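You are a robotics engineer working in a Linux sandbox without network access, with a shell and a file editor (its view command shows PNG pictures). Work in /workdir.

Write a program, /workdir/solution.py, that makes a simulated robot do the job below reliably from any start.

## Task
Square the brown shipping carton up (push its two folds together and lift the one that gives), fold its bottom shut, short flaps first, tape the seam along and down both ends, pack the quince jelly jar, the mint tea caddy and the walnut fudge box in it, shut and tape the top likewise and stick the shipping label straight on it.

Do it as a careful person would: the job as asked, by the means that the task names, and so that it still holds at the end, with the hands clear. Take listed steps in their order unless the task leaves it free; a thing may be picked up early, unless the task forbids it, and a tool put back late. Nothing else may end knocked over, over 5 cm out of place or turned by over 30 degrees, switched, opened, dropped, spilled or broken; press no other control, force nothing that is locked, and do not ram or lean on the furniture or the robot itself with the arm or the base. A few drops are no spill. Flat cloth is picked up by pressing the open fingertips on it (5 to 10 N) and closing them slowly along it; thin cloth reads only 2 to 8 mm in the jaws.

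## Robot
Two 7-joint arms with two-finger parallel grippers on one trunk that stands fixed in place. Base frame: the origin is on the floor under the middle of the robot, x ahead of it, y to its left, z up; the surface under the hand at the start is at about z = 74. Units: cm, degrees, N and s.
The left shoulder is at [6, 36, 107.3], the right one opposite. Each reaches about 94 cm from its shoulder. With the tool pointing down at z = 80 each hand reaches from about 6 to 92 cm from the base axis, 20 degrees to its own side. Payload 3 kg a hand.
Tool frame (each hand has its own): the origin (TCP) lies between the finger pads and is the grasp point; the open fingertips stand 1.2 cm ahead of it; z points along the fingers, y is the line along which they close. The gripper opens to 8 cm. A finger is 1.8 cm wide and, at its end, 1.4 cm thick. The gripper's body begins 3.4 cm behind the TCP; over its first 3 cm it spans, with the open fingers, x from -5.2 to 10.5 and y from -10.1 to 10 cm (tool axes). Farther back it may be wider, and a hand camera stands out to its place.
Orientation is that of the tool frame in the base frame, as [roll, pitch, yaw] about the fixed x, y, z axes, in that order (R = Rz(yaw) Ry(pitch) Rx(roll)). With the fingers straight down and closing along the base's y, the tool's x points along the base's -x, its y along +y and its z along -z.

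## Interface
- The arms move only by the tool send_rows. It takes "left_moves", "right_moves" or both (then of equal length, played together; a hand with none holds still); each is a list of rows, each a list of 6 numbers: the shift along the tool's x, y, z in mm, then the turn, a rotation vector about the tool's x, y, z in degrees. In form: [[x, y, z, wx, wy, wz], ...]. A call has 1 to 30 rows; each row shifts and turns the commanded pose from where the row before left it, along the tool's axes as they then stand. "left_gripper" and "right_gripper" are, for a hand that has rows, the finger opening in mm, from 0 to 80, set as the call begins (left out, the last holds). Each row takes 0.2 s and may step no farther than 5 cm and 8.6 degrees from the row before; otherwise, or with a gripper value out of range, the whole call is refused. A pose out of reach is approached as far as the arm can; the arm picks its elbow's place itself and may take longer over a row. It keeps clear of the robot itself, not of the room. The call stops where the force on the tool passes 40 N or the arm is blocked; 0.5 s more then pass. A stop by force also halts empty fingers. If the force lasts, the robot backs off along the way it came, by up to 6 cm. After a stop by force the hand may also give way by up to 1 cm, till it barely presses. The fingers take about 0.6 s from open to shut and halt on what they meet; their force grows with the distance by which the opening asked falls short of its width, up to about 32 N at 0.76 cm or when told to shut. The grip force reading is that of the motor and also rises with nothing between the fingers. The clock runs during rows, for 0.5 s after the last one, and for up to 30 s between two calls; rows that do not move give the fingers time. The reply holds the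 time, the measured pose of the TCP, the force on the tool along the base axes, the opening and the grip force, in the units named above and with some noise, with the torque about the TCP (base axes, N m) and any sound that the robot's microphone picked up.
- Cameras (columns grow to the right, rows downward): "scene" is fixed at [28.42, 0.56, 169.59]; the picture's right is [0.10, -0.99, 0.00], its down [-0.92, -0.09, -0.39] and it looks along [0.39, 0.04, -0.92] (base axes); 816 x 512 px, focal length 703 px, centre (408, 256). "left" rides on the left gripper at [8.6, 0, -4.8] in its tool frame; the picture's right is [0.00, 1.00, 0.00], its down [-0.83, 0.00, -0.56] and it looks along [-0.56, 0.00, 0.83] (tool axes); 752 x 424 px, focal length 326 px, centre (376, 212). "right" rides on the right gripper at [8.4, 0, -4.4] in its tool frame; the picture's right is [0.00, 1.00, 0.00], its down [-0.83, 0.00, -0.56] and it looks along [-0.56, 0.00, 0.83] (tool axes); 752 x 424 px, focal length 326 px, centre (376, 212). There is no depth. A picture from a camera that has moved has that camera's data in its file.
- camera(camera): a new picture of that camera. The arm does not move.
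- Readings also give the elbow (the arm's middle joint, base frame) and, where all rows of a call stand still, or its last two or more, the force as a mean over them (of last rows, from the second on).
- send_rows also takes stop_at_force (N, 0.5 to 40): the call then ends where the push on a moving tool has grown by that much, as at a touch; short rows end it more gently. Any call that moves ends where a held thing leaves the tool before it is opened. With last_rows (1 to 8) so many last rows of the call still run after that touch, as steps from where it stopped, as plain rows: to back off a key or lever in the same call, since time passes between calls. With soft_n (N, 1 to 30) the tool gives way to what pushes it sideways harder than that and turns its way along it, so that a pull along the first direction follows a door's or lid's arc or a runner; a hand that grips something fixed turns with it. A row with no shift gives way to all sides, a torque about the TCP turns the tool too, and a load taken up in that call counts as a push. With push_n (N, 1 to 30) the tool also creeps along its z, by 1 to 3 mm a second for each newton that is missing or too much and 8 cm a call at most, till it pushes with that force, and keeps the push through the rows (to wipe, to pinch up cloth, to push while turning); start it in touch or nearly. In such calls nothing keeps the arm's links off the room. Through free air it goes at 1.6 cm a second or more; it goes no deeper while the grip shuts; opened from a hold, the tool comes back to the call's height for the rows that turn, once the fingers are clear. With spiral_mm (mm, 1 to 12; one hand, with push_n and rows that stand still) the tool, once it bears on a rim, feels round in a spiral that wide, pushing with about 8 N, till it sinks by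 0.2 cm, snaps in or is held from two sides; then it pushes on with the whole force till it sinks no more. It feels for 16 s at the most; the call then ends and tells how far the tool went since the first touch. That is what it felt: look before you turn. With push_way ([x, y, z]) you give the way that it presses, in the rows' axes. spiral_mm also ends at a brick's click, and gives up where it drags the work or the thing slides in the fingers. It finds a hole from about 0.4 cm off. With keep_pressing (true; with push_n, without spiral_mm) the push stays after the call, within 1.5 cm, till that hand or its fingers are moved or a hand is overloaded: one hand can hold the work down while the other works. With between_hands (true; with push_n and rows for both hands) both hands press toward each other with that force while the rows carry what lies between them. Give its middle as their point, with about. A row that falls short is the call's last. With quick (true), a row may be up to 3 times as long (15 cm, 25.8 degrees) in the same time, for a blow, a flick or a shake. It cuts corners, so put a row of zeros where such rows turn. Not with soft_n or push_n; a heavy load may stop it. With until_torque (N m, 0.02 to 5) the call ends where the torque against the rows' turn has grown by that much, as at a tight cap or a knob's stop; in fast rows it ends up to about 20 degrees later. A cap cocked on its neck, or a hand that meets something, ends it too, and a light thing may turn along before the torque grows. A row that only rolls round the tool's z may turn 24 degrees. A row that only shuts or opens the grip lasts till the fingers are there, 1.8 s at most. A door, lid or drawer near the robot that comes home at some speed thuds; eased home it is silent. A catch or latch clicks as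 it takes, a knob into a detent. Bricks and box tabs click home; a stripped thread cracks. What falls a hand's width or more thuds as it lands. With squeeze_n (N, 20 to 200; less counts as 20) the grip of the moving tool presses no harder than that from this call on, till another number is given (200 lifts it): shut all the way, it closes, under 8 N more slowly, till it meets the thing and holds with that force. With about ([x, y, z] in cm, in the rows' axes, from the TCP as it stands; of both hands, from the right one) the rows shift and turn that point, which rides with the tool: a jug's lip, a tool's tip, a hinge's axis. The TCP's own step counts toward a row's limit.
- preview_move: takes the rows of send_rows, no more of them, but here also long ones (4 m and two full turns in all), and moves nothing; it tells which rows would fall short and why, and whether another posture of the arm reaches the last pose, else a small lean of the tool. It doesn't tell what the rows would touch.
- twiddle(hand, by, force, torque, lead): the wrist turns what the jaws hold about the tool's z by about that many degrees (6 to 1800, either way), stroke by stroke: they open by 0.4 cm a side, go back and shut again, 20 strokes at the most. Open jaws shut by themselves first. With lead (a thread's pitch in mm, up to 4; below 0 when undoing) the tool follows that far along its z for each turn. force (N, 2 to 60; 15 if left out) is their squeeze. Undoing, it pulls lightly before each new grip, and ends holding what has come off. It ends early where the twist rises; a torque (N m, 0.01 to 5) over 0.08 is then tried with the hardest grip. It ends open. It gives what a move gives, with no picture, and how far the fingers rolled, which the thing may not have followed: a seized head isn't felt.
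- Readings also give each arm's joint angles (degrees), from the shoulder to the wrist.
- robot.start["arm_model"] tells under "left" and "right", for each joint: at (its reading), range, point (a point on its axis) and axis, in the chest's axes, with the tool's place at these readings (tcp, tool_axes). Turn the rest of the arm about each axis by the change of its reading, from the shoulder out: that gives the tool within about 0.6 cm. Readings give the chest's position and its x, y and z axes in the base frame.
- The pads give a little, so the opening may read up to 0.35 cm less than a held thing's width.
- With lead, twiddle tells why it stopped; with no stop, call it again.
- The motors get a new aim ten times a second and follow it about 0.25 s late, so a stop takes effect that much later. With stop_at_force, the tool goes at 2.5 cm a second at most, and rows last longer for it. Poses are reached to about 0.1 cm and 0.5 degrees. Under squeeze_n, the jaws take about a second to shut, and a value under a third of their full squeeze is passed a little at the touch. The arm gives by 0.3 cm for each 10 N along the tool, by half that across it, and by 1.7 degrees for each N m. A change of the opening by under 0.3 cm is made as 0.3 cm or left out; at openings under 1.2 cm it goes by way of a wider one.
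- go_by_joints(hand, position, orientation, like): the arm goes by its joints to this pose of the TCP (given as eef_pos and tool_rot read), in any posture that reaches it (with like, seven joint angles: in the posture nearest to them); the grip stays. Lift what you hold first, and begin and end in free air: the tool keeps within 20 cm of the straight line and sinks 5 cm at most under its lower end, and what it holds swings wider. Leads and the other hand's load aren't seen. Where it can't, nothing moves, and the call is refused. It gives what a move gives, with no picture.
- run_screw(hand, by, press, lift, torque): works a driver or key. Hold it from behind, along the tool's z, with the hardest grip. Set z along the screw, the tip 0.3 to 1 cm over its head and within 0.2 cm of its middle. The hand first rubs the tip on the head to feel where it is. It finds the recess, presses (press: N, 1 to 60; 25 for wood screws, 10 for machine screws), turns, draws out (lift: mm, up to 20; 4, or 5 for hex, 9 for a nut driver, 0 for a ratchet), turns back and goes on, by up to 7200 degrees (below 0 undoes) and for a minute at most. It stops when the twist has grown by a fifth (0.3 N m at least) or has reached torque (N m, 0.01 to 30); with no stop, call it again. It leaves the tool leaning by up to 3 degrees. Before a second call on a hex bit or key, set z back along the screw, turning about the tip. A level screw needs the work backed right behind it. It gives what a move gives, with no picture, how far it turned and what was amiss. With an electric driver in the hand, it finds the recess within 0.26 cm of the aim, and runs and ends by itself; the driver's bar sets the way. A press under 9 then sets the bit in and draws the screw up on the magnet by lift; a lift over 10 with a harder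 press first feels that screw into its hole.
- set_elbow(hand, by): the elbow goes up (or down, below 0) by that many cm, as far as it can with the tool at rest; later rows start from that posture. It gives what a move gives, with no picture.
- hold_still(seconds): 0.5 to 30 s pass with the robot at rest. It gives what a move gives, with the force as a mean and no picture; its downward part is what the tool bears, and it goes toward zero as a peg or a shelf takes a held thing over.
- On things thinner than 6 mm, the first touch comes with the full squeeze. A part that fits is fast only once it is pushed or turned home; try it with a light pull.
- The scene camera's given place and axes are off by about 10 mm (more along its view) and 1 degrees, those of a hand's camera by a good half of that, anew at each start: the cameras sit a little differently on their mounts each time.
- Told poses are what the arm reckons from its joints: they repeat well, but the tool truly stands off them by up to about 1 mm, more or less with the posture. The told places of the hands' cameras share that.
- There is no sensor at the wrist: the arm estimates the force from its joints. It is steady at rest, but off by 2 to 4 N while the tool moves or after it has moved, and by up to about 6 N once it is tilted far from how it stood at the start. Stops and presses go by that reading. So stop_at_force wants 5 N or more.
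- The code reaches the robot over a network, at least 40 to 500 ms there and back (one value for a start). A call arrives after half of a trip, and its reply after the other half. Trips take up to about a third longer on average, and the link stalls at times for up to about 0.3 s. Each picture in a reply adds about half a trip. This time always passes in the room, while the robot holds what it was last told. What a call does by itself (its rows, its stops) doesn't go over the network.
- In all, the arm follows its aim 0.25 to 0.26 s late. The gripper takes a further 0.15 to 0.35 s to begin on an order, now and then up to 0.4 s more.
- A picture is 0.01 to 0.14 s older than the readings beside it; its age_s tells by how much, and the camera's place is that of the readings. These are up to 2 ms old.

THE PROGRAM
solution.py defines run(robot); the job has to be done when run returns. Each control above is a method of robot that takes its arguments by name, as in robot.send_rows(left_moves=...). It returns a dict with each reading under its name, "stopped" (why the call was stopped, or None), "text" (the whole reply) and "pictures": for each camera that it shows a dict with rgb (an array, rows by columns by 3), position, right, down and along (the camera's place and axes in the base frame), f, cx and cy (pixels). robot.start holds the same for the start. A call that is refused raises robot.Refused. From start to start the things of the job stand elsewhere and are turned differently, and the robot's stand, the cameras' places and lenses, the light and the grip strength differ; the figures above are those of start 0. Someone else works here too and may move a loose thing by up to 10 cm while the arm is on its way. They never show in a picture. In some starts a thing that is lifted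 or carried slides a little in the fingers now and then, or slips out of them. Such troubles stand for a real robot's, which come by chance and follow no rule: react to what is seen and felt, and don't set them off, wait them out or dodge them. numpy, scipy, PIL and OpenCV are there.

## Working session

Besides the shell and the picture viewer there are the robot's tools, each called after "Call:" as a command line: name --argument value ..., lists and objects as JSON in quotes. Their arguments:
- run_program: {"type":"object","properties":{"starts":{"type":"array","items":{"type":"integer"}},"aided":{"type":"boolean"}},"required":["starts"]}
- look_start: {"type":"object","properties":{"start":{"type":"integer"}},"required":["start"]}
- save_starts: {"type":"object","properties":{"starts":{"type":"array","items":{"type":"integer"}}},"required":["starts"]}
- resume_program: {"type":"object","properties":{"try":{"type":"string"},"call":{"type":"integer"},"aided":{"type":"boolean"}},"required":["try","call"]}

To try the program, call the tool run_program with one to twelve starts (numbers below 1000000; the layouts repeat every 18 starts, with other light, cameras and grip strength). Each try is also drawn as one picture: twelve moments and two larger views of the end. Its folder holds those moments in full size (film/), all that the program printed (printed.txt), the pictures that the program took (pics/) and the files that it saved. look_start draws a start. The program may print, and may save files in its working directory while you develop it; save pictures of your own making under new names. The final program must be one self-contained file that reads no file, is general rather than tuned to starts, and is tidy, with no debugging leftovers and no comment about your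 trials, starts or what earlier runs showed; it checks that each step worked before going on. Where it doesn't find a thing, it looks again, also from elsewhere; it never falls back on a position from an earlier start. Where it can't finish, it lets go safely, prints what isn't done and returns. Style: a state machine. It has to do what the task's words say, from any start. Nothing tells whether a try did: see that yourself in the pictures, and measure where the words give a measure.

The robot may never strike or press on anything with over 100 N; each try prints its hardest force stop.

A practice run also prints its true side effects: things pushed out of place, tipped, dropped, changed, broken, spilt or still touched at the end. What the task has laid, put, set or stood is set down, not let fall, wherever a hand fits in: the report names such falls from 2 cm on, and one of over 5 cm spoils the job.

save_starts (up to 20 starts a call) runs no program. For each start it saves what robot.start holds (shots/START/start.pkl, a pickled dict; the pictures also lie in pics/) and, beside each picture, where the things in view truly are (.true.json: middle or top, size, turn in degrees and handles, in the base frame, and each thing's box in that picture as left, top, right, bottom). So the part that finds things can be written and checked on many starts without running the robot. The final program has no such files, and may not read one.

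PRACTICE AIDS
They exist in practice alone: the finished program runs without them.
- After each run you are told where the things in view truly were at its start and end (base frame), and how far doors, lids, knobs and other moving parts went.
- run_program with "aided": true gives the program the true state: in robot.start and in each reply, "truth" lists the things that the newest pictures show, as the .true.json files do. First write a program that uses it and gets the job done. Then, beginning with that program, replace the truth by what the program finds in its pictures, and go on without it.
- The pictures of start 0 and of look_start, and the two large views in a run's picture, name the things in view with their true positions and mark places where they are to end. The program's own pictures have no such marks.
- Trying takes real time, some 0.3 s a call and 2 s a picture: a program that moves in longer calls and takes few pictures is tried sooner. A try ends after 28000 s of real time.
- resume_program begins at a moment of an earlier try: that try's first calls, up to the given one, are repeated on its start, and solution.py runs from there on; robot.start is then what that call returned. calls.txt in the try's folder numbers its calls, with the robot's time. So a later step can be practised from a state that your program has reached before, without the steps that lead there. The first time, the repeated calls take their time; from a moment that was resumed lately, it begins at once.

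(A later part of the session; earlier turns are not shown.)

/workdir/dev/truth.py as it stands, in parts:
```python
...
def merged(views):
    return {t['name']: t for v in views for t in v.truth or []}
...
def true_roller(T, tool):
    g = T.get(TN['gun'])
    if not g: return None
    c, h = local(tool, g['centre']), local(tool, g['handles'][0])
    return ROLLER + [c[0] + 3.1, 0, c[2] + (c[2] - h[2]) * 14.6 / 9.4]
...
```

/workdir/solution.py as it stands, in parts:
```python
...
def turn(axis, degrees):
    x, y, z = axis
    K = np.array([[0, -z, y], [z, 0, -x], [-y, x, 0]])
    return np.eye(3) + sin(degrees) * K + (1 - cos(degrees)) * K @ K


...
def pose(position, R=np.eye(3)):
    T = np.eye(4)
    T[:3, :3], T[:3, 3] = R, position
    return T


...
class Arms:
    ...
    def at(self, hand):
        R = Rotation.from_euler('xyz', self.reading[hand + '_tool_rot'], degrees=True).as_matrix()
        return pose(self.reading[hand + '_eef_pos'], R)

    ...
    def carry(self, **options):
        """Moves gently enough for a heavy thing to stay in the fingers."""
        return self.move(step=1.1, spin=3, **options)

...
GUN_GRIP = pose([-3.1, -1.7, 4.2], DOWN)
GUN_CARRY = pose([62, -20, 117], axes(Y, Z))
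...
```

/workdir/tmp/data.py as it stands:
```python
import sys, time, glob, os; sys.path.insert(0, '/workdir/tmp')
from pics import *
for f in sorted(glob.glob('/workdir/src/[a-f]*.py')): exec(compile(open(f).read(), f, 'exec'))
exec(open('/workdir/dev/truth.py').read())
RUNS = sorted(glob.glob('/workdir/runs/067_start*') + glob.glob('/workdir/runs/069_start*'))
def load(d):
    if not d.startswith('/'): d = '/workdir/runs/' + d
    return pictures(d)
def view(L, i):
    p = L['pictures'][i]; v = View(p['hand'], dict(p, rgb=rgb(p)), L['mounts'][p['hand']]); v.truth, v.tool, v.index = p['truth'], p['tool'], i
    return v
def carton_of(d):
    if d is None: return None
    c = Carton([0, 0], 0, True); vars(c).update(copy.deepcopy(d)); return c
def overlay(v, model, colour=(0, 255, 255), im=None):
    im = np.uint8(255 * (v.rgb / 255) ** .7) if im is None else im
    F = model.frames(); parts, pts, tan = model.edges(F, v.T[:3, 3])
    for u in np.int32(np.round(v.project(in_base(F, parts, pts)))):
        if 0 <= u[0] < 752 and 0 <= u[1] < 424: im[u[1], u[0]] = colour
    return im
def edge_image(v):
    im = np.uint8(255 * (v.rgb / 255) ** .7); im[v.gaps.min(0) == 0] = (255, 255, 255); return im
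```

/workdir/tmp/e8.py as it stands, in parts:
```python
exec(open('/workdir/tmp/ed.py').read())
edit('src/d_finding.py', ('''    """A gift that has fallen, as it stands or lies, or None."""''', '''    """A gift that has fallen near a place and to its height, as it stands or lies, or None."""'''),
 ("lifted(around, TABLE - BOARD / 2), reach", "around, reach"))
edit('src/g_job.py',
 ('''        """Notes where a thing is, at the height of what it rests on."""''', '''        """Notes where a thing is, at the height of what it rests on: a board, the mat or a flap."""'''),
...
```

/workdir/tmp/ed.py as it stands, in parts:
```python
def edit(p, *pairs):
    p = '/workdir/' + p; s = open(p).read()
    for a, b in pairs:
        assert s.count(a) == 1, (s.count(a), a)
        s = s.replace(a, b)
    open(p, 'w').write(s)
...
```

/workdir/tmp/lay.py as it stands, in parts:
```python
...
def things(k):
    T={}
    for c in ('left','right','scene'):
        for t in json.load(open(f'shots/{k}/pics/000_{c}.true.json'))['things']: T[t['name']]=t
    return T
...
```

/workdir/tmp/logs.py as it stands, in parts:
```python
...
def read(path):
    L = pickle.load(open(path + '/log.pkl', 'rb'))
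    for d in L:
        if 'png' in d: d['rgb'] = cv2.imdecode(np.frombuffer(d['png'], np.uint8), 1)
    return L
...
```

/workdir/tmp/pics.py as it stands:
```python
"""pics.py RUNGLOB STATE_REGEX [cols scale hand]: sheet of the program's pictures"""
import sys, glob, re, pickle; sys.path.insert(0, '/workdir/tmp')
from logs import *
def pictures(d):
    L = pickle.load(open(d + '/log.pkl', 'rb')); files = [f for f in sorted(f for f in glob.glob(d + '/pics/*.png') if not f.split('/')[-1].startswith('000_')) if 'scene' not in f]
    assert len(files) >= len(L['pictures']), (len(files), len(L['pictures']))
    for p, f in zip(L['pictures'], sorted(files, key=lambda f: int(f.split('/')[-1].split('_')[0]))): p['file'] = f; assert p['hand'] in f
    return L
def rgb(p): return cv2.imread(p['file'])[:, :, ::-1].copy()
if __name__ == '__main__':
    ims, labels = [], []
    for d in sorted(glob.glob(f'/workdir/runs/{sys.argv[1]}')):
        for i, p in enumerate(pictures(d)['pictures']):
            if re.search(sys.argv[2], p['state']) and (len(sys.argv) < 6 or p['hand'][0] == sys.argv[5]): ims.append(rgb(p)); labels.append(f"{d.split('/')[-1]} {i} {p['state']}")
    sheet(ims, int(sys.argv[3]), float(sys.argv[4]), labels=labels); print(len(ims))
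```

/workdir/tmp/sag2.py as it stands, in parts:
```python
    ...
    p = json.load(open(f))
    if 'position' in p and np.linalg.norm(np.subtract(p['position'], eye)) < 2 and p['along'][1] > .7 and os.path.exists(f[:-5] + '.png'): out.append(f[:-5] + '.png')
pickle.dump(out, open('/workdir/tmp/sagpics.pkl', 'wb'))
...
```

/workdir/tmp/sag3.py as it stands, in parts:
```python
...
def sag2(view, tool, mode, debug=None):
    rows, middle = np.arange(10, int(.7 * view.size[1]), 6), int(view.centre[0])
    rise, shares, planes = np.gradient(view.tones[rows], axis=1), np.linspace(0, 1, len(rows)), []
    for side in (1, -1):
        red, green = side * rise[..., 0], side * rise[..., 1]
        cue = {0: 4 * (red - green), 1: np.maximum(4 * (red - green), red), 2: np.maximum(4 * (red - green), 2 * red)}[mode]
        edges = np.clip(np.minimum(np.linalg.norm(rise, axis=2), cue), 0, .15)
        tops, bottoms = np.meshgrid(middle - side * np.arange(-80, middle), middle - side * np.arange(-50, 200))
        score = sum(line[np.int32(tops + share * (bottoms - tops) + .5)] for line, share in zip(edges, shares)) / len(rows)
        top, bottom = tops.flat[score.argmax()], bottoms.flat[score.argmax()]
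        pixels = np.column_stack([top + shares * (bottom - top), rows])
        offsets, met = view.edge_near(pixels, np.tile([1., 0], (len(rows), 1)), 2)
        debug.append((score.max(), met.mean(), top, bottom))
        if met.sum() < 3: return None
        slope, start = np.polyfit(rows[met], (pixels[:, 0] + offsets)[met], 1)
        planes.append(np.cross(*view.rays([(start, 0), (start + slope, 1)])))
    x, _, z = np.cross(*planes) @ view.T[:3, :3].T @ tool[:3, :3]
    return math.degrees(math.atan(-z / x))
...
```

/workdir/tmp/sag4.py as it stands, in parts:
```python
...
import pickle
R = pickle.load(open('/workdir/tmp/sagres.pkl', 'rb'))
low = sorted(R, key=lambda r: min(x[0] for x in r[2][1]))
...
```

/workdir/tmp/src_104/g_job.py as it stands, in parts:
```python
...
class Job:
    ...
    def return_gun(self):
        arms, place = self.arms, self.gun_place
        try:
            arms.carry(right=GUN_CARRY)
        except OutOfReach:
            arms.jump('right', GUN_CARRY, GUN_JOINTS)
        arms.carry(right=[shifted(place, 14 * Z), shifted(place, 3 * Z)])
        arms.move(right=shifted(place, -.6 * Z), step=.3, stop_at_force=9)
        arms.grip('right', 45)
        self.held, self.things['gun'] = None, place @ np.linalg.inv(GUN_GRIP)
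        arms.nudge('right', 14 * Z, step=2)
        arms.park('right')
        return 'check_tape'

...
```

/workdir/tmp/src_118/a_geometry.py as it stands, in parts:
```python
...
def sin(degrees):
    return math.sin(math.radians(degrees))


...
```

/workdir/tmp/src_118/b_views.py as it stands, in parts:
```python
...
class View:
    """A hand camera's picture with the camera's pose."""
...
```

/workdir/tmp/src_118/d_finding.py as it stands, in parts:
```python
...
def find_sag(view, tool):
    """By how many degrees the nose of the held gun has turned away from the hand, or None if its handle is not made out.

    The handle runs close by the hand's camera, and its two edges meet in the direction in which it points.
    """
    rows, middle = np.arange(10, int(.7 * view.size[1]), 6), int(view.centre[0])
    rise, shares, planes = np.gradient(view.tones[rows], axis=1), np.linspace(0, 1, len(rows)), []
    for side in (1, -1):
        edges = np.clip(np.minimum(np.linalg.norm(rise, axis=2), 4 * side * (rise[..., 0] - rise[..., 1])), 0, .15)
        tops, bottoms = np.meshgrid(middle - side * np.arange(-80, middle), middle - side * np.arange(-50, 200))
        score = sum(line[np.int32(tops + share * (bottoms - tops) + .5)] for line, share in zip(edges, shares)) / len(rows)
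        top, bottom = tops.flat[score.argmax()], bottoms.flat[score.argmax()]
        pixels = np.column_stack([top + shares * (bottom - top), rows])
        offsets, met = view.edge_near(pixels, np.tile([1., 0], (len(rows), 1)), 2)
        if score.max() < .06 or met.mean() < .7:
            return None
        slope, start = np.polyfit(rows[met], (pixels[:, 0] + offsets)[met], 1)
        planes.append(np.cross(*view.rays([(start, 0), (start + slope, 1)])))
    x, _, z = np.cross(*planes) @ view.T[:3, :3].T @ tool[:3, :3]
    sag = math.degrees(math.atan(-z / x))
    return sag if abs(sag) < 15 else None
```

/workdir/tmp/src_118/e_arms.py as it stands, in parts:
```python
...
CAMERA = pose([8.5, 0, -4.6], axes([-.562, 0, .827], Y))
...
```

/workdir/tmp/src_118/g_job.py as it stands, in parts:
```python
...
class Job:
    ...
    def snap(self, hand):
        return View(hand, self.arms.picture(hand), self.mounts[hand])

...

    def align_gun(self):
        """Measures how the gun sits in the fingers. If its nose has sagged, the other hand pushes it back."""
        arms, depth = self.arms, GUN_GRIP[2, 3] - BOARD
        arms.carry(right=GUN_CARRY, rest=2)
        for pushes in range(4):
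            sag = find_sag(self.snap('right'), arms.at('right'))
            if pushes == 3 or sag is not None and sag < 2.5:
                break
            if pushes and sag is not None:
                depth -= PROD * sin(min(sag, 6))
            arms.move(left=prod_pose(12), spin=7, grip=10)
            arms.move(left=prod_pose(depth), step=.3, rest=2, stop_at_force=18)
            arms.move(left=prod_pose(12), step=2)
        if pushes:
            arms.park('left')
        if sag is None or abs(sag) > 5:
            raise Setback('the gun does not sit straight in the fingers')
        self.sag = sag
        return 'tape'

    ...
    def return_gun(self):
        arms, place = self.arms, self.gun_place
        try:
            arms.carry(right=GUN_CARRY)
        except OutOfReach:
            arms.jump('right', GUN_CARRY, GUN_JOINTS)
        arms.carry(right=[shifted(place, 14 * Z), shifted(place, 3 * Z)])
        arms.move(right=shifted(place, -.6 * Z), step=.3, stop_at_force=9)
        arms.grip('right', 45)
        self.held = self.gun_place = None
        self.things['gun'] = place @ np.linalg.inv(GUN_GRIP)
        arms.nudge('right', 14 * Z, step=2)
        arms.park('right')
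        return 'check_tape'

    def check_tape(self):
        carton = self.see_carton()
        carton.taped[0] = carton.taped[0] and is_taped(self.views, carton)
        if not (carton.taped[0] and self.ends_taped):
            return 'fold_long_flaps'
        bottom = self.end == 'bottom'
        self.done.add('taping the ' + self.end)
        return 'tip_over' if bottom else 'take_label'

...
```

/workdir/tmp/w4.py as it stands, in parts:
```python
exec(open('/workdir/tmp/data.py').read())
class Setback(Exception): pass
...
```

View /workdir/tmp/m.png

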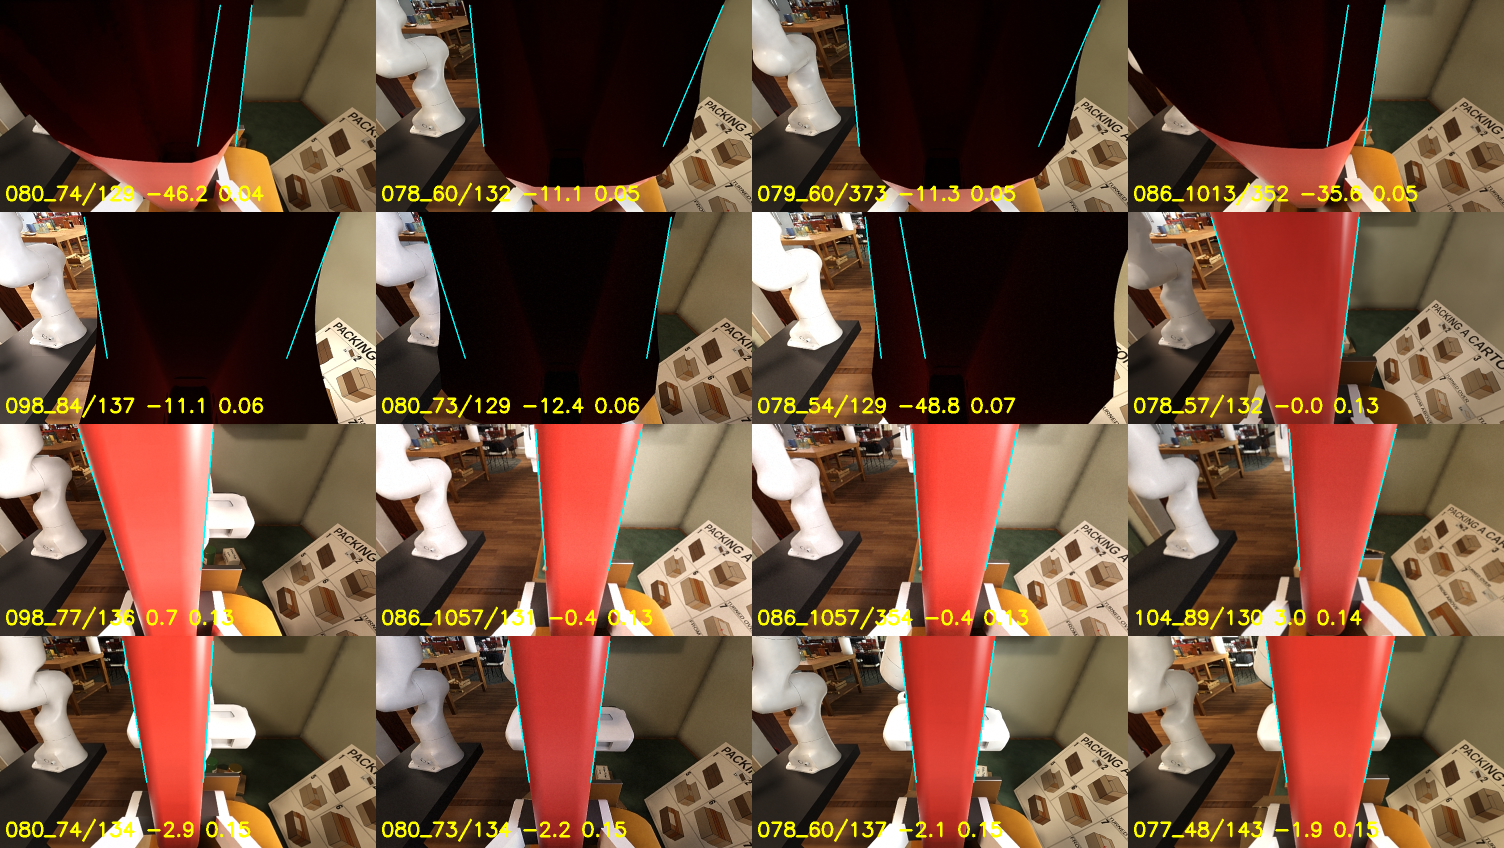

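```bash
cd /workdir; export OMP_NUM_THREADS=1; cp solution.py tmp/solution_118.py; python3 - <<'E'
exec(open('tmp/ed.py').read())
edit('src/d_finding.py',
 ("""    The handle runs close by the hand's camera, and its two edges meet in the direction in which it points.
""", """    The handle runs close by the hand's camera, and its two edges meet in the direction in which it points.
    It is redder than what lies behind it, or brighter where it shines.
"""),
 ("""        edges = np.clip(np.minimum(np.linalg.norm(rise, axis=2), 4 * side * (rise[..., 0] - rise[..., 1])), 0, .15)
""", """        red, green = side * rise[..., 0], side * rise[..., 1]
        edges = np.clip(np.minimum(np.linalg.norm(rise, axis=2), np.maximum(4 * (red - green), red)), 0, .15)
"""),
 ("score.max() < .06 or", "score.max() < .095 or"))
edit('src/g_job.py',
 ("""        self.held = self.gun_place = None
        self.things['gun'] = place @ np.linalg.inv(GUN_GRIP)
""", """        self.held, self.things['gun'] = None, place @ np.linalg.inv(GUN_GRIP)
"""),
 ("""        bottom = self.end == 'bottom'
        self.done.add('taping the ' + self.end)
""", """        bottom, self.gun_place = self.end == 'bottom', None
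        self.done.add('taping the ' + self.end)
"""),
 ("""        arms.carry(right=GUN_CARRY, rest=2)
        for pushes in range(4):
            sag = find_sag(self.snap('right'), arms.at('right'))
""", """        for pushes in range(4):
            sag = self.see_sag((0, -20, 20) if pushes else (0,))
"""),
 ("""    def align_gun(self):
""", """    def see_sag(self, turns):
        \"\"\"Looks at the held gun, turned to the light by one angle after another until its handle is made out.\"\"\"
        for angle in turns:
            self.arms.carry(right=GUN_CARRY @ pose(0 * Z, turn(X, angle)), rest=2)
            sag = find_sag(self.snap('right'), self.arms.at('right'))
            if sag is not None:
                break
        self.arms.carry(right=GUN_CARRY)
        return sag

    def align_gun(self):
"""))
E
sed -n '/def see_sag/,/def tape(self)/p' src/g_job.py; grep -n "def true_roller" -A8 dev/truth.py; ls runs | grep '^08[6-9]\|^07[3-9]' | tr '\n' ' '; grep -h "> sag" runs/086_*/trace.txt | head -5
```

```text
    def see_sag(self, turns):
        """Looks at the held gun, turned to the light by one angle after another until its handle is made out."""
        for angle in turns:
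            self.arms.carry(right=GUN_CARRY @ pose(0 * Z, turn(X, angle)), rest=2)
            sag = find_sag(self.snap('right'), self.arms.at('right'))
            if sag is not None:
                break
        self.arms.carry(right=GUN_CARRY)
        return sag

    def align_gun(self):
        """Measures how the gun sits in the fingers. If its nose has sagged, the other hand pushes it back."""
        arms, depth = self.arms, GUN_GRIP[2, 3] - BOARD
        for pushes in range(4):
            sag = self.see_sag((0, -20, 20) if pushes else (0,))
            if pushes == 3 or sag is not None and sag < 2.5:
                break
            if pushes and sag is not None:
                depth -= PROD * sin(min(sag, 6))
            arms.move(left=prod_pose(12), spin=7, grip=10)
            arms.move(left=prod_pose(depth), step=.3, rest=2, stop_at_force=18)
            arms.move(left=prod_pose(12), step=2)
        if pushes:
            arms.park('left')
        if sag is None or abs(sag) > 5:
            raise Setback('the gun does not sit straight in the fingers')
        self.sag = sag
        return 'tape'

    def tape(self):
47:def true_roller(T, tool):
48-    g = T.get(TN['gun'])
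49-    if not g: return None
50-    c, h = local(tool, g['centre']), local(tool, g['handles'][0])
51-    return ROLLER + [c[0] + 3.1, 0, c[2] + (c[2] - h[2]) * 14.6 / 9.4]
52-def show(c):
53-    if c is None: return 'None'
54-    return '%s %.1f,%.1f y%.1f s%.0f %s/%s' % ('LY' if c.lying else 'ST', *c.place, c.yaw, c.skew, *(','.join('%.0f' % a for a in f) for f in c.flaps))
073_start38 074_start48 075_start48 076_start48 077_start48 078_start53 078_start54 078_start55 078_start56 078_start57 078_start58 078_start59 078_start60 078_start61 078_start62 078_start63 078_start64 079_start60 086_start1006 086_start1007 086_start1010 086_start1013 086_start1023 086_start1042 086_start1044 086_start1045 086_start1048 086_start1051 086_start1057 086_start71 087_start38 088_start38 089_start38    > sag -1.253229635224181 -17.1,-3.3,0.2
   > sag -0.8930440691196868 -16.9,-3.3,0.2
   > sag 0.43615302144785145 -17.0,-3.3,0.4
   > sag 0.3493596012545784 -17.3,-3.3,0.3
   > sag 0.38234671371836504 -17.2,-3.3,0.4
```

```bash
cd /workdir; export OMP_NUM_THREADS=1; cat > tmp/sag5.py <<'E'
exec(open('/workdir/tmp/data.py').read())
OLD = {}; exec(open('/workdir/tmp/solution_118.py').read(), OLD)
eye = (GUN_CARRY @ CAMERA)[:3, 3]; rows = []
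for d in sorted(glob.glob('/workdir/runs/08[6-9]_*') + glob.glob('/workdir/runs/07[3-7]_*')):
    try: L = load(d)
    except Exception as e: continue
    for i, p in (L['pictures'].items() if isinstance(L['pictures'], dict) else enumerate(L['pictures'])):
        if p['hand'] == 'right' and np.linalg.norm(np.subtract(p['position'], eye)) < 2 and p['along'][1] > .7 and p['truth']:
            try: v = view(L, i)
            except Exception: continue
            r = true_roller(merged([v]), v.tool); a, b = OLD['find_sag'](v, v.tool), find_sag(v, v.tool)
            if r is not None and a is not None and b is not None: rows.append([r[2] - .2 - 17 * sin(a), r[2] - .2 - 17 * sin(b)])
rows = np.array(rows); print(len(rows), 'roller error old/new: mean', rows.mean(0).round(2), 'sd', rows.std(0).round(2), 'max', abs(rows).max(0).round(2))
import json, pickle
from PIL import Image
rng = np.random.default_rng(0); n = bad = wrong = 0
for f, _, (s, d), _ in pickle.load(open('/workdir/tmp/sagres.pkl', 'rb')):
    p = json.load(open(f[:-4] + '.json')); im = np.array(Image.open(f).convert('RGB')) / 255; seen = min(x[0] for x in d) > .1
    im = cv2.GaussianBlur(im, (0, 0), rng.uniform(.1, 1.1)) ** rng.uniform(.75, 1.3) * rng.uniform(.6, 1.5) * rng.uniform(.88, 1.12, 3) + rng.normal(0, rng.uniform(0, .02), im.shape)
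    v = View('right', dict(p, rgb=np.uint8(255 * im.clip(0, 1)))); t = find_sag(v, v.T @ np.linalg.inv(CAMERA)); n += 1
    bad += seen and t is None; w = t is not None and (not seen or abs(t - s) > .8); wrong += w
    if w or seen and t is None: print(f[14:], seen, round(s, 1), t)
print(n, 'missed', bad, 'wrong', wrong)
E
python3 tmp/sag5.py
```

```text
46 roller error old/new: mean [0.15 0.16] sd [0.11 0.11] max [0.4  0.42]
080_start69/pics/140_right.png True -0.5 None
080_start72/pics/358_right.png True -0.6 0.45950277024573444
098_start77/pics/130_right.png True 0.6 None
098_start88/pics/353_right.png True 1.0 -0.3849183185124682
118_start103/pics/363_right.png True -0.1 -0.9536601587586103
118_start111/pics/361_right.png True -0.2 None
215 missed 3 wrong 3
```

```bash
cd /workdir; export OMP_NUM_THREADS=1; cat > dev/blind.py <<'E'


# ---- dev: fixture, the first looks at the gun's handle fail
_fs2, LOOKED = find_sag, [0]
def find_sag(view, tool):
    s = _fs2(view, tool); LOOKED[0] += 1; print('look', LOOKED[0], s, 'yaw %.0f' % math.degrees(math.atan2(tool[1, 2], tool[0, 2])), JOB[0].arms.reading['right_joint angles'])
    return s if LOOKED[0] > 6 else None
E
c=$(grep '== take_gun 0' runs/104_start99/trace.txt | head -1 | awk '{print $NF}'); echo $c; python3 build.py shadow dev/blind.py --until tip_over --resume 104_start99 $c
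```

```text
92
shadow 1941 lines
```

Call:
resume_program --try "104_start99" --call 92 --aided true

```text
start 99: the program ran to its end; ended at 445 s after 81 calls; force stops 0; side effects: none; picture: runs/119_start99/film.png
truly, at the start (base frame, cm): brown shipping carton middle [64.2, 11.5, 74.2], turned -90.0 degrees; quince jelly jar middle [54.0, 34.7, 78.7], turned -98.0 degrees; brown shipping carton inside top [59.7, 11.5, 81.8], turned -90.0 degrees; mint tea caddy middle [63.5, 33.4, 78.9], turned -98.0 degrees; walnut fudge box middle [72.9, 32.2, 77.2], turned -98.0 degrees; shipping label middle [72.7, -24.4, 82.7], turned -89.0 degrees; label feeder middle [75.3, -24.3, 78.9], turned -89.0 degrees; brown shipping carton back wall middle [64.2, -3.5, 75.1], turned to 178.0 degrees (shut 90.0, open 0.0); brown shipping carton back top flap middle [73.1, -3.5, 75.1], turned to 0.0 degrees (shut 90.0, open 0.0); brown shipping carton back bottom flap middle [55.3, -3.5, 75.1], turned to 0.0 degrees (shut 90.0, open 0.0); mailing board middle [65.9, -31.7, 74.6], turned -89.0 degrees; red tape gun middle [64.5, -36.9, 78.1], turned 1.0 degrees; brown shipping carton front top flap middle [73.1, 11.5, 74.2], turned to 0.0 degrees (shut 90.0, open 0.0); brown shipping carton front bottom flap middle [55.3, 11.5, 74.2], turned to 0.0 degrees (shut 90.0, open 0.0); brown shipping carton left bottom flap middle [55.7, 15.0, 74.8], turned to 0.0 degrees (shut 90.0, open 0.0); gift board middle [63.5, 33.4, 74.6], turned -98.0 degrees
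truly, at the end (base frame, cm): brown shipping carton middle [59.6, 12.1, 86.6], turned -179.0 degrees; brown shipping carton inside top [59.8, 4.4, 91.1], turned -179.0 degrees; mint tea caddy middle [63.5, 33.4, 78.9], turned -98.0 degrees; walnut fudge box middle [72.9, 32.2, 77.2], turned -98.0 degrees; shipping label middle [72.7, -24.4, 82.7], turned -89.0 degrees; brown shipping carton front bottom flap middle [59.7, 8.3, 91.7], turned to 90.4 degrees (shut 90.0, open 0.0); brown shipping carton right bottom flap middle [52.2, 4.1, 91.2], turned to 92.5 degrees (shut 90.0, open 0.0); red tape gun middle [64.0, -37.0, 78.1], turned 1.0 degrees; brown shipping carton left bottom flap middle [66.9, 4.7, 91.1], turned to 92.9 degrees (shut 90.0, open 0.0); brown shipping carton right wall middle [48.4, 4.2, 86.6], turned to 88.0 degrees (shut 90.0, open 0.0); gift board middle [63.5, 33.4, 74.6], turned -98.0 degrees; brown shipping carton back bottom flap middle [59.4, 0.5, 91.7], turned to 90.4 degrees (shut 90.0, open 0.0); mailing board middle [65.9, -31.7, 74.6], turned -89.0 degrees; brown shipping carton back wall middle [59.4, -3.3, 86.6], turned to 92.0 degrees (shut 90.0, open 0.0); brown shipping carton front top flap middle [59.6, 12.0, 77.8], turned to 1.0 degrees (shut 90.0, open 0.0); label feeder middle [75.3, -24.3, 78.9], turned -89.0 degrees
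truly, parts that move: brown shipping carton back wall turns from 90 (shut) to 0 (open) degrees: 178 at the start, 45 to 178 on the way, 92 at the end; brown shipping carton back top flap turns from 90 (shut) to 0 (open) degrees: 0 at the start, 0 to 1.1 on the way, 0.7 at the end; brown shipping carton back bottom flap turns from 90 (shut) to 0 (open) degrees: 0 at the start, -1.4 to 90.4 on the way, 90.4 at the end; brown shipping carton front top flap turns from 90 (shut) to 0 (open) degrees: 0 at the start, 0 to 1.7 on the way, 1 at the end; brown shipping carton front bottom flap turns from 90 (shut) to 0 (open) degrees: 0 at the start, -2.2 to 90.4 on the way, 90.4 at the end; brown shipping carton left bottom flap turns from 90 (shut) to 0 (open) degrees: 0 at the start, -1.4 to 153.4 on the way, 92.9 at the end; brown shipping carton left wall turns from 90 (shut) to 0 (open) degrees: 2 at the start, 2 to 135 on the way, 88 at the end; brown shipping carton left top flap turns from 90 (shut) to 0 (open) degrees: 0 at the start, 0 to 0 on the way, 0 at the end
look 1 0.07970425170111543 yaw 90 [-2.7, 8.4, -2.9, 116.6, 86.8, 94.8, 54.5]
look 2 0.3232286111528861 yaw 90 [-2.7, 8.4, -2.9, 116.6, 86.8, 94.8, 54.5]
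look 3 0.4540220148835721 yaw 70 [-0.4, -2.4, -1.0, 129.8, 101.2, 75.4, 51.1]
look 4 0.08417963340019936 yaw 110 [-4.2, 20.7, -2.1, 99.4, 76.5, 112.6, 56.9]
look 5 -0.04285218175056547 yaw 90 [-3.1, 8.4, -2.6, 116.7, 86.8, 95.0, 54.7]
look 6 0.43128470790714507 yaw 70 [-0.7, -2.7, -0.6, 130.1, 101.6, 75.1, 50.9]
look 7 -0.08865024479432393 yaw 110 [-4.6, 20.7, -1.7, 99.5, 76.6, 112.5, 56.7]
Not done: packing the gifts, shutting the top, taping the top, sticking the label on. Last trouble: None.
```

```bash
cd /workdir; export OMP_NUM_THREADS=1; cat > tmp/seq.py <<'E'
import sys, json, glob, numpy as np
for d in sys.argv[1:]:
    calls = [l.split() for l in open(d + '/calls.txt')]; out = []
    for f in sorted(glob.glob(d + '/pics/*.json'))[11:]:
        p = json.load(open(f)); n, h = f.split('/')[-1][:-5].split('_'); x, y, z = p['position']; a = p['along']
        if h == 'right' and a[1] > .7 and z > 120: k = 'SAG'
        elif z > 112 and abs(a[2]) < .9 and x < 62: k = 'c' + h[0]
        elif h == 'right' and y < -15 and z < 108: k = 'GUN/LAB'
        else: k = '%s(%.0f,%.0f,%.0f)' % (h[0].upper(), x, y, z)
        out.append(k if k in ('cr',) else '%d:%s' % (int(n), k))
    print(d, ' '.join(out).replace('cl cr', 'C'), '\n')
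E
python3 tmp/seq.py runs/118_start{109,102,104,110,112}
```

```text
runs/118_start109 18:C 31:C 65:C 80:C 92:C 104:C 116:C 121:GUN/LAB 129:SAG 131:cl 176:C 189:C 202:C 213:C 224:C 227:L(59,30,98) cr 242:L(65,5,106) 244:L(60,23,97) cr 259:L(60,-5,105) 262:L(78,32,95) cr 277:L(64,0,103) 286:C 290:C 302:C 313:C 324:C 340:C 344:GUN/LAB 351:SAG 353:cl 396:C 400:GUN/LAB 408:cl 417:C 429:C 

runs/118_start102 18:C 30:C 64:C 82:C 95:C 110:C 122:C 126:GUN/LAB 135:SAG 137:cl 180:C 193:C 208:C 221:C 232:C 235:L(55,31,98) 248:C 252:L(49,-9,110) 254:L(49,-1,110) 257:L(56,24,106) 259:L(56,24,106) 261:L(55,31,98) cr 276:L(60,6,106) 278:L(56,24,97) cr 293:L(55,-5,105) 295:L(74,34,95) cr 310:L(59,1,103) 320:C 323:C 335:C 346:C 357:C 373:C 377:GUN/LAB 384:SAG 386:cl 429:C 433:GUN/LAB 441:cl 450:C 461:C 

runs/118_start104 18:C 31:C 44:C 77:C 94:C 106:C 118:C 130:C 135:GUN/LAB 143:SAG 145:cl 190:C 202:C 217:C 228:C 239:C 242:L(60,27,98) cr 257:L(65,-0,106) 259:L(61,20,97) 272:C 276:L(53,-13,110) 278:L(54,-5,110) 280:L(61,20,106) 283:L(61,20,106) 285:L(51,21,97) cr 300:L(60,-10,105) 302:L(79,29,95) cr 317:L(64,-5,103) 326:C 329:C 342:C 353:C 363:C 379:C 384:GUN/LAB 391:SAG 393:cl 434:C 439:GUN/LAB 447:cl 455:C 467:C 

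runs/118_start110 18:C 30:C 63:C 81:C 93:C 105:C 117:C 122:GUN/LAB 130:SAG 132:cl 178:C 190:C 206:C 217:C 228:C 231:L(83,28,98) cr 246:L(64,5,106) 248:L(64,28,97) cr 263:L(59,-5,105) 266:L(66,37,95) cr 281:L(63,0,103) 290:C 294:C 306:C 317:C 328:C 344:C 348:GUN/LAB 355:SAG 357:cl 412:C 415:C 420:GUN/LAB 427:SAG 429:cl 470:C 474:GUN/LAB 483:cl 491:C 502:C 

runs/118_start112 18:C 30:C 62:C 77:C 89:C 103:C 115:C 120:GUN/LAB 128:SAG 130:cl 175:C 188:C 202:C 213:C 224:C 229:L(53,37,98) 242:C 246:L(49,1,110) 248:L(49,9,110) 250:L(56,31,106) 252:L(56,31,106) 255:L(53,37,98) cr 270:L(60,15,106) 272:L(55,30,97) 284:C 289:L(49,1,110) 291:L(49,9,110) 293:L(56,31,106) 295:L(56,31,106) 297:L(50,31,104) 298:L(50,31,104) 316:C 321:L(49,1,110) 323:L(49,9,110) 325:L(55,31,106) 327:L(55,31,106) 329:L(55,31,106) 331:L(67,31,106) 333:L(67,31,106) 335:L(67,31,106) 337:L(60,31,104) 338:L(60,31,104) 356:C 361:L(49,1,110) 363:L(49,9,110) 365:L(54,31,106) 367:L(54,31,106) 369:L(59,45,95) cr 384:L(55,5,105) 386:L(72,42,95) cr 402:L(59,10,103) 411:C 414:C 427:C 438:C 450:C 466:C 470:GUN/LAB 478:SAG 480:cl 521:C 525:GUN/LAB 533:cl 541:C 553:C 
```

```bash
cd /workdir; export OMP_NUM_THREADS=1; python3 - <<'E'
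from PIL import Image, ImageDraw
import numpy as np, glob
def im(f):
    a = Image.open(f).convert('RGB'); a = Image.fromarray(np.uint8(255 * (np.array(a) / 255) ** .75)).resize((564, 318)); ImageDraw.Draw(a).text((5, 5), f[9:], fill=(255, 255, 0)); return np.array(a)
fs = ['runs/118_start110/pics/%s.png' % n for n in ('412_left', '413_right', '470_left', '471_right', '502_left', '503_right')] + ['runs/118_start112/pics/%s.png' % n for n in ('297_left', '337_left', '369_left')]
Image.fromarray(np.vstack([np.hstack([im(f) for f in fs[i:i + 3]]) for i in (0, 3, 6)])).save('tmp/m.png')
E
sed -n 357,412p runs/118_start110/calls.txt | awk '{printf "%s:%s ", $1, $2}'
```

```text
357:1021.1 358:1023.2 359:1025.4 360:1027.1 361:1029.8 362:1030.1 363:1030.3 364:1032.2 365:1032.4 366:1032.7 367:1036.0 368:1038.8 369:1039.0 370:1041.1 371:1044.6 372:1047.0 373:1050.5 374:1057.2 375:1060.1 376:1060.3 377:1063.2 378:1063.4 379:1066.2 380:1069.9 381:1071.7 382:1073.7 383:1080.5 384:1082.2 385:1085.3 386:1087.8 387:1090.1 388:1095.4 389:1097.3 390:1098.5 391:1105.0 392:1107.3 393:1110.4 394:1117.2 395:1118.5 396:1125.2 397:1127.3 398:1131.5 399:1134.3 400:1136.1 401:1138.0 402:1141.0 403:1143.7 404:1146.8 405:1148.3 406:1150.0 407:1153.9 408:1160.1 409:1164.6 410:1171.3 411:1175.8 412:1179.6 
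```

View /workdir/tmp/m.png

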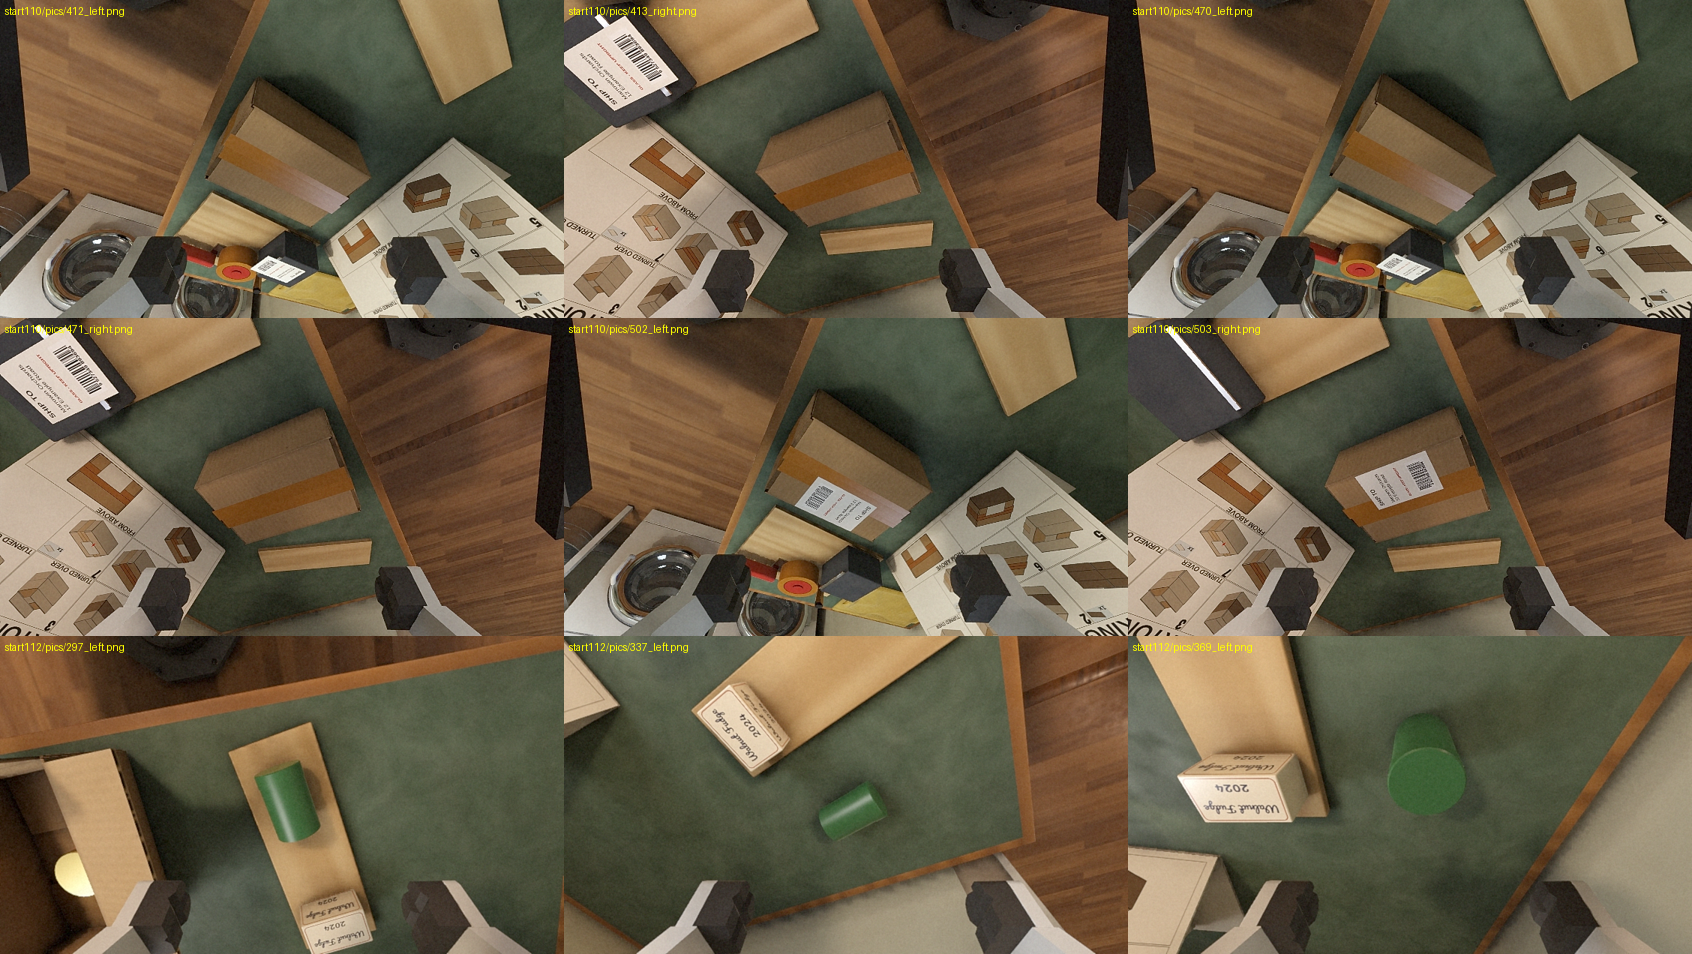

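```bash
cd /workdir; export OMP_NUM_THREADS=1; python3 build.py final; rm -rf tmp/src_120; cp -r src tmp/src_120; diff tmp/solution_118.py solution.py; python3 -c "import ast;ast.parse(open('solution.py').read())"; md5sum solution.py
```

```text
final 1765 lines
661a662
>     It is redder than what lies behind it, or brighter where it shines.
666c667,668
<         edges = np.clip(np.minimum(np.linalg.norm(rise, axis=2), 4 * side * (rise[..., 0] - rise[..., 1])), 0, .15)
---
>         red, green = side * rise[..., 0], side * rise[..., 1]
>         edges = np.clip(np.minimum(np.linalg.norm(rise, axis=2), np.maximum(4 * (red - green), red)), 0, .15)
672c674
<         if score.max() < .06 or met.mean() < .7:
---
>         if score.max() < .095 or met.mean() < .7:
1401a1404,1413
>     def see_sag(self, turns):
>         """Looks at the held gun, turned to the light by one angle after another until its handle is made out."""
>         for angle in turns:
>             self.arms.carry(right=GUN_CARRY @ pose(0 * Z, turn(X, angle)), rest=2)
>             sag = find_sag(self.snap('right'), self.arms.at('right'))
>             if sag is not None:
>                 break
>         self.arms.carry(right=GUN_CARRY)
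>         return sag
> 
1405d1416
<         arms.carry(right=GUN_CARRY, rest=2)
1407c1418
<             sag = find_sag(self.snap('right'), arms.at('right'))
---
>             sag = self.see_sag((0, -20, 20) if pushes else (0,))
1499,1500c1510
<         self.held = self.gun_place = None
<         self.things['gun'] = place @ np.linalg.inv(GUN_GRIP)
---
>         self.held, self.things['gun'] = None, place @ np.linalg.inv(GUN_GRIP)
1510c1520
<         bottom = self.end == 'bottom'
---
>         bottom, self.gun_place = self.end == 'bottom', None
7ac0d43c81039c6fb70fb34b5a6ebeef  solution.py
```

Call:
run_program --starts '[101,113,114,115,116,117,118,119,120,121,122,123]' --aided false

```text
start 101: the program ran to its end; ended at 1244 s after 431 calls; force stops 0; side effects: none; picture: runs/120_start101/film.png
truly, at the start (base frame, cm): brown shipping carton middle [69.2, 1.5, 74.2], turned -90.0 degrees; quince jelly jar middle [59.3, 26.9, 78.7], turned -101.0 degrees; brown shipping carton inside top [64.7, 1.5, 81.8], turned -90.0 degrees; mint tea caddy middle [68.6, 25.1, 78.9], turned -101.0 degrees; walnut fudge box middle [77.9, 23.3, 77.2], turned -101.0 degrees; shipping label middle [77.7, -32.0, 82.7], turned -84.0 degrees; brown shipping carton back bottom flap middle [60.3, -13.5, 75.1], turned to 0.0 degrees (shut 90.0, open 0.0); brown shipping carton back wall middle [69.2, -13.5, 75.1], turned to 178.0 degrees (shut 90.0, open 0.0); brown shipping carton back top flap middle [78.1, -13.5, 75.1], turned to 0.0 degrees (shut 90.0, open 0.0); label feeder middle [80.2, -31.7, 78.9], turned -84.0 degrees; gift board middle [68.6, 25.1, 74.6], turned -101.0 degrees; brown shipping carton front bottom flap middle [60.3, 1.5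, 74.2], turned to 0.0 degrees (shut 90.0, open 0.0); brown shipping carton left bottom flap middle [60.7, 5.0, 74.8], turned to 0.0 degrees (shut 90.0, open 0.0); brown shipping carton left wall middle [69.2, 5.0, 74.8], turned to 2.0 degrees (shut 90.0, open 0.0); mailing board middle [71.4, -39.8, 74.6], turned -84.0 degrees; red tape gun middle [70.4, -45.1, 78.1], turned 6.0 degrees
truly, at the end (base frame, cm): brown shipping carton middle [63.3, -13.2, 79.2], turned 173.0 degrees; shipping label middle [63.6, -9.5, 84.5], turned -96.0 degrees; brown shipping carton front top flap middle [63.7, -9.4, 84.3], turned to 90.3 degrees (shut 90.0, open 0.0); brown shipping carton right top flap middle [56.7, -4.7, 83.9], turned to 90.0 degrees (shut 90.0, open 0.0); red tape gun middle [69.2, -45.5, 78.1], turned 5.0 degrees; gift board middle [68.6, 25.1, 74.6], turned -101.0 degrees; mailing board middle [71.5, -39.7, 74.6], turned -85.0 degrees; brown shipping carton left top flap middle [71.3, -6.5, 83.7], turned to 93.2 degrees (shut 90.0, open 0.0); label feeder middle [80.4, -31.7, 78.9], turned -85.0 degrees; brown shipping carton back top flap middle [64.2, -1.7, 84.3], turned to 90.3 degrees (shut 90.0, open 0.0); brown shipping carton right wall middle [52.9, -4.3, 79.2], turned to 88.5 degrees (shut 90.0, open 0.0)
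truly, parts that move: brown shipping carton back bottom flap turns from 90 (shut) to 0 (open) degrees: 0 at the start, -1.4 to 90.4 on the way, 90 at the end; brown shipping carton back wall turns from 90 (shut) to 0 (open) degrees: 178 at the start, 45 to 178 on the way, 91.5 at the end; brown shipping carton back top flap turns from 90 (shut) to 0 (open) degrees: 0 at the start, -120.6 to 90.3 on the way, 90.3 at the end; brown shipping carton front bottom flap turns from 90 (shut) to 0 (open) degrees: 0 at the start, -2 to 90.4 on the way, 90 at the end; brown shipping carton left bottom flap turns from 90 (shut) to 0 (open) degrees: 0 at the start, -0.8 to 150.8 on the way, 89.7 at the end; brown shipping carton left wall turns from 90 (shut) to 0 (open) degrees: 2 at the start, 2 to 135 on the way, 88.5 at the end; brown shipping carton right bottom flap turns from 90 (shut) to 0 (open) degrees: -0 at the start, -0 to 155.5 on the way, 89.7 at the end; brown shipping carton right wall turns from 90 (shut) to 0 (open) degrees: 2 at the start, 2 to 135 on the way, 88.5 at the end
The carton is packed, taped and labelled.

start 113: the program ran to its end; ended at 1202 s after 382 calls; force stops 0; side effects: none; picture: runs/120_start113/film.png
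truly, at the start (base frame, cm): brown shipping carton middle [69.2, 1.5, 74.2], turned -90.0 degrees; quince jelly jar middle [61.9, 22.7, 78.7], turned -83.0 degrees; brown shipping carton inside top [64.7, 1.5, 81.8], turned -90.0 degrees; mint tea caddy middle [71.3, 23.9, 78.9], turned -83.0 degrees; walnut fudge box middle [80.7, 25.1, 77.2], turned -83.0 degrees; shipping label middle [76.6, -31.2, 82.7], turned -88.0 degrees; brown shipping carton back bottom flap middle [60.3, -13.5, 75.1], turned to 0.0 degrees (shut 90.0, open 0.0); gift board middle [71.3, 23.9, 74.6], turned -83.0 degrees; brown shipping carton back wall middle [69.2, -13.5, 75.1], turned to 178.0 degrees (shut 90.0, open 0.0); label feeder middle [79.2, -31.1, 78.9], turned -88.0 degrees; red tape gun middle [68.6, -43.8, 78.1], turned 2.0 degrees; mailing board middle [69.8, -38.6, 74.6], turned -88.0 degrees; brown shipping carton back top flap middle [78.1, -13.5, 75.1], turned to 0.0 degrees (shut 90.0, open 0.0); brown shipping carton front bottom flap middle [60.3, 1.5, 74.2], turned to 0.0 degrees (shut 90.0, open 0.0); brown shipping carton left bottom flap middle [60.7, 5.0, 74.8], turned to 0.0 degrees (shut 90.0, open 0.0)
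truly, at the end (base frame, cm): brown shipping carton middle [60.9, -13.3, 79.2], turned 173.0 degrees; shipping label middle [63.6, -9.5, 84.5], turned -96.0 degrees; brown shipping carton front top flap middle [61.3, -9.5, 84.3], turned to 90.3 degrees (shut 90.0, open 0.0); red tape gun middle [67.7, -44.1, 78.1], turned 2.0 degrees; brown shipping carton right top flap middle [54.3, -4.7, 83.9], turned to 90.0 degrees (shut 90.0, open 0.0); mailing board middle [70.1, -38.6, 74.6], turned -88.0 degrees; brown shipping carton left top flap middle [68.9, -6.6, 83.9], turned to 90.0 degrees (shut 90.0, open 0.0); gift board middle [71.3, 23.9, 74.6], turned -83.0 degrees; label feeder middle [79.4, -31.1, 78.9], turned -88.0 degrees; brown shipping carton back top flap middle [61.9, -1.8, 84.3], turned to 90.3 degrees (shut 90.0, open 0.0)
truly, parts that move: brown shipping carton back bottom flap turns from 90 (shut) to 0 (open) degrees: 0 at the start, -1.5 to 90.4 on the way, 90 at the end; brown shipping carton back wall turns from 90 (shut) to 0 (open) degrees: 178 at the start, 45 to 178 on the way, 91.4 at the end; brown shipping carton back top flap turns from 90 (shut) to 0 (open) degrees: 0 at the start, -120.1 to 90.3 on the way, 90.3 at the end; brown shipping carton front bottom flap turns from 90 (shut) to 0 (open) degrees: 0 at the start, -2 to 90.4 on the way, 89.9 at the end; brown shipping carton left bottom flap turns from 90 (shut) to 0 (open) degrees: 0 at the start, -0.8 to 151.7 on the way, 89.7 at the end; brown shipping carton right bottom flap turns from 90 (shut) to 0 (open) degrees: -0 at the start, -0 to 151.1 on the way, 89.7 at the end; brown shipping carton right wall turns from 90 (shut) to 0 (open) degrees: 2 at the start, 2 to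 135 on the way, 88.6 at the end; brown shipping carton left wall turns from 90 (shut) to 0 (open) degrees: 2 at the start, 2 to 135 on the way, 88.6 at the end
The carton is packed, taped and labelled.

start 114: the program ran to its end; ended at 1170 s after 410 calls; force stops 0; side effects: none; picture: runs/120_start114/film.png
truly, at the start (base frame, cm): brown shipping carton middle [69.2, 1.5, 74.2], turned -90.0 degrees; quince jelly jar middle [60.0, 26.1, 78.7], turned -101.0 degrees; brown shipping carton inside top [64.7, 1.5, 81.8], turned -90.0 degrees; mint tea caddy middle [69.3, 24.3, 78.9], turned -101.0 degrees; walnut fudge box middle [78.6, 22.5, 77.2], turned -101.0 degrees; shipping label middle [77.7, -34.9, 82.7], turned -90.0 degrees; brown shipping carton back bottom flap middle [60.3, -13.5, 75.1], turned to 0.0 degrees (shut 90.0, open 0.0); brown shipping carton right bottom flap middle [60.7, -17.0, 74.4], turned to -0.0 degrees (shut 90.0, open 0.0); brown shipping carton back wall middle [69.2, -13.5, 75.1], turned to 178.0 degrees (shut 90.0, open 0.0); brown shipping carton right wall middle [69.2, -17.0, 74.4], turned to 2.0 degrees (shut 90.0, open 0.0); brown shipping carton back top flap middle [78.1, -13.5, 75.1], turned to 0.0 degrees (shut 90.0, open 0.0); label feeder middle [80.3, -34.9, 78.9], turned -90.0 degrees; brown shipping carton front bottom flap middle [60.3, 1.5, 74.2], turned to 0.0 degrees (shut 90.0, open 0.0); brown shipping carton left bottom flap middle [60.7, 5.0, 74.8], turned to 0.0 degrees (shut 90.0, open 0.0); brown shipping carton left wall middle [69.2, 5.0, 74.8], turned to 2.0 degrees (shut 90.0, open 0.0); laundry lamp switch middle [69.0, 56.6, 110.1], turned to 12.0 degrees (shut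 -12.0, open 12.0)
truly, at the end (base frame, cm): brown shipping carton middle [63.1, -13.2, 79.2], turned 174.0 degrees; shipping label middle [63.3, -9.4, 84.5], turned -96.0 degrees; laundry lamp switch middle [69.0, 56.6, 110.1], turned to 12.0 degrees (shut -12.0, open 12.0); brown shipping carton front top flap middle [63.5, -9.5, 84.3], turned to 90.3 degrees (shut 90.0, open 0.0); brown shipping carton right top flap middle [56.5, -4.8, 83.9], turned to 90.0 degrees (shut 90.0, open 0.0); red tape gun middle [68.1, -47.5, 78.1], turned -2.0 degrees; gift board middle [69.3, 24.3, 74.6], turned -101.0 degrees; mailing board middle [70.8, -42.0, 74.6], turned -90.0 degrees; brown shipping carton left top flap middle [71.1, -6.4, 83.8], turned to 91.4 degrees (shut 90.0, open 0.0); label feeder middle [80.5, -34.9, 78.9], turned -90.0 degrees; brown shipping carton back top flap middle [64.1, -1.7, 84.3], turned to 90.3 degrees (shut 90.0, open 0.0); brown shipping carton right wall middle [52.7, -4.4, 79.2], turned to 89.3 degrees (shut 90.0, open 0.0)
truly, parts that move: brown shipping carton back bottom flap turns from 90 (shut) to 0 (open) degrees: 0 at the start, -1.4 to 90.3 on the way, 90 at the end; brown shipping carton right bottom flap turns from 90 (shut) to 0 (open) degrees: -0 at the start, -0 to 156.5 on the way, 89.7 at the end; brown shipping carton back wall turns from 90 (shut) to 0 (open) degrees: 178 at the start, 45 to 178 on the way, 90.7 at the end; brown shipping carton right wall turns from 90 (shut) to 0 (open) degrees: 2 at the start, 2 to 135 on the way, 89.3 at the end; brown shipping carton back top flap turns from 90 (shut) to 0 (open) degrees: 0 at the start, -121.5 to 90.3 on the way, 90.3 at the end; brown shipping carton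 front bottom flap turns from 90 (shut) to 0 (open) degrees: 0 at the start, -2 to 90.3 on the way, 90 at the end; brown shipping carton left bottom flap turns from 90 (shut) to 0 (open) degrees: 0 at the start, -1.4 to 147.4 on the way, 89.7 at the end; brown shipping carton left wall turns from 90 (shut) to 0 (open) degrees: 2 at the start, 2 to 135 on the way, 89.3 at the end
The carton is packed, taped and labelled.

start 115: the program ran to its end; ended at 1275 s after 412 calls; force stops 0; side effects: none; picture: runs/120_start115/film.png
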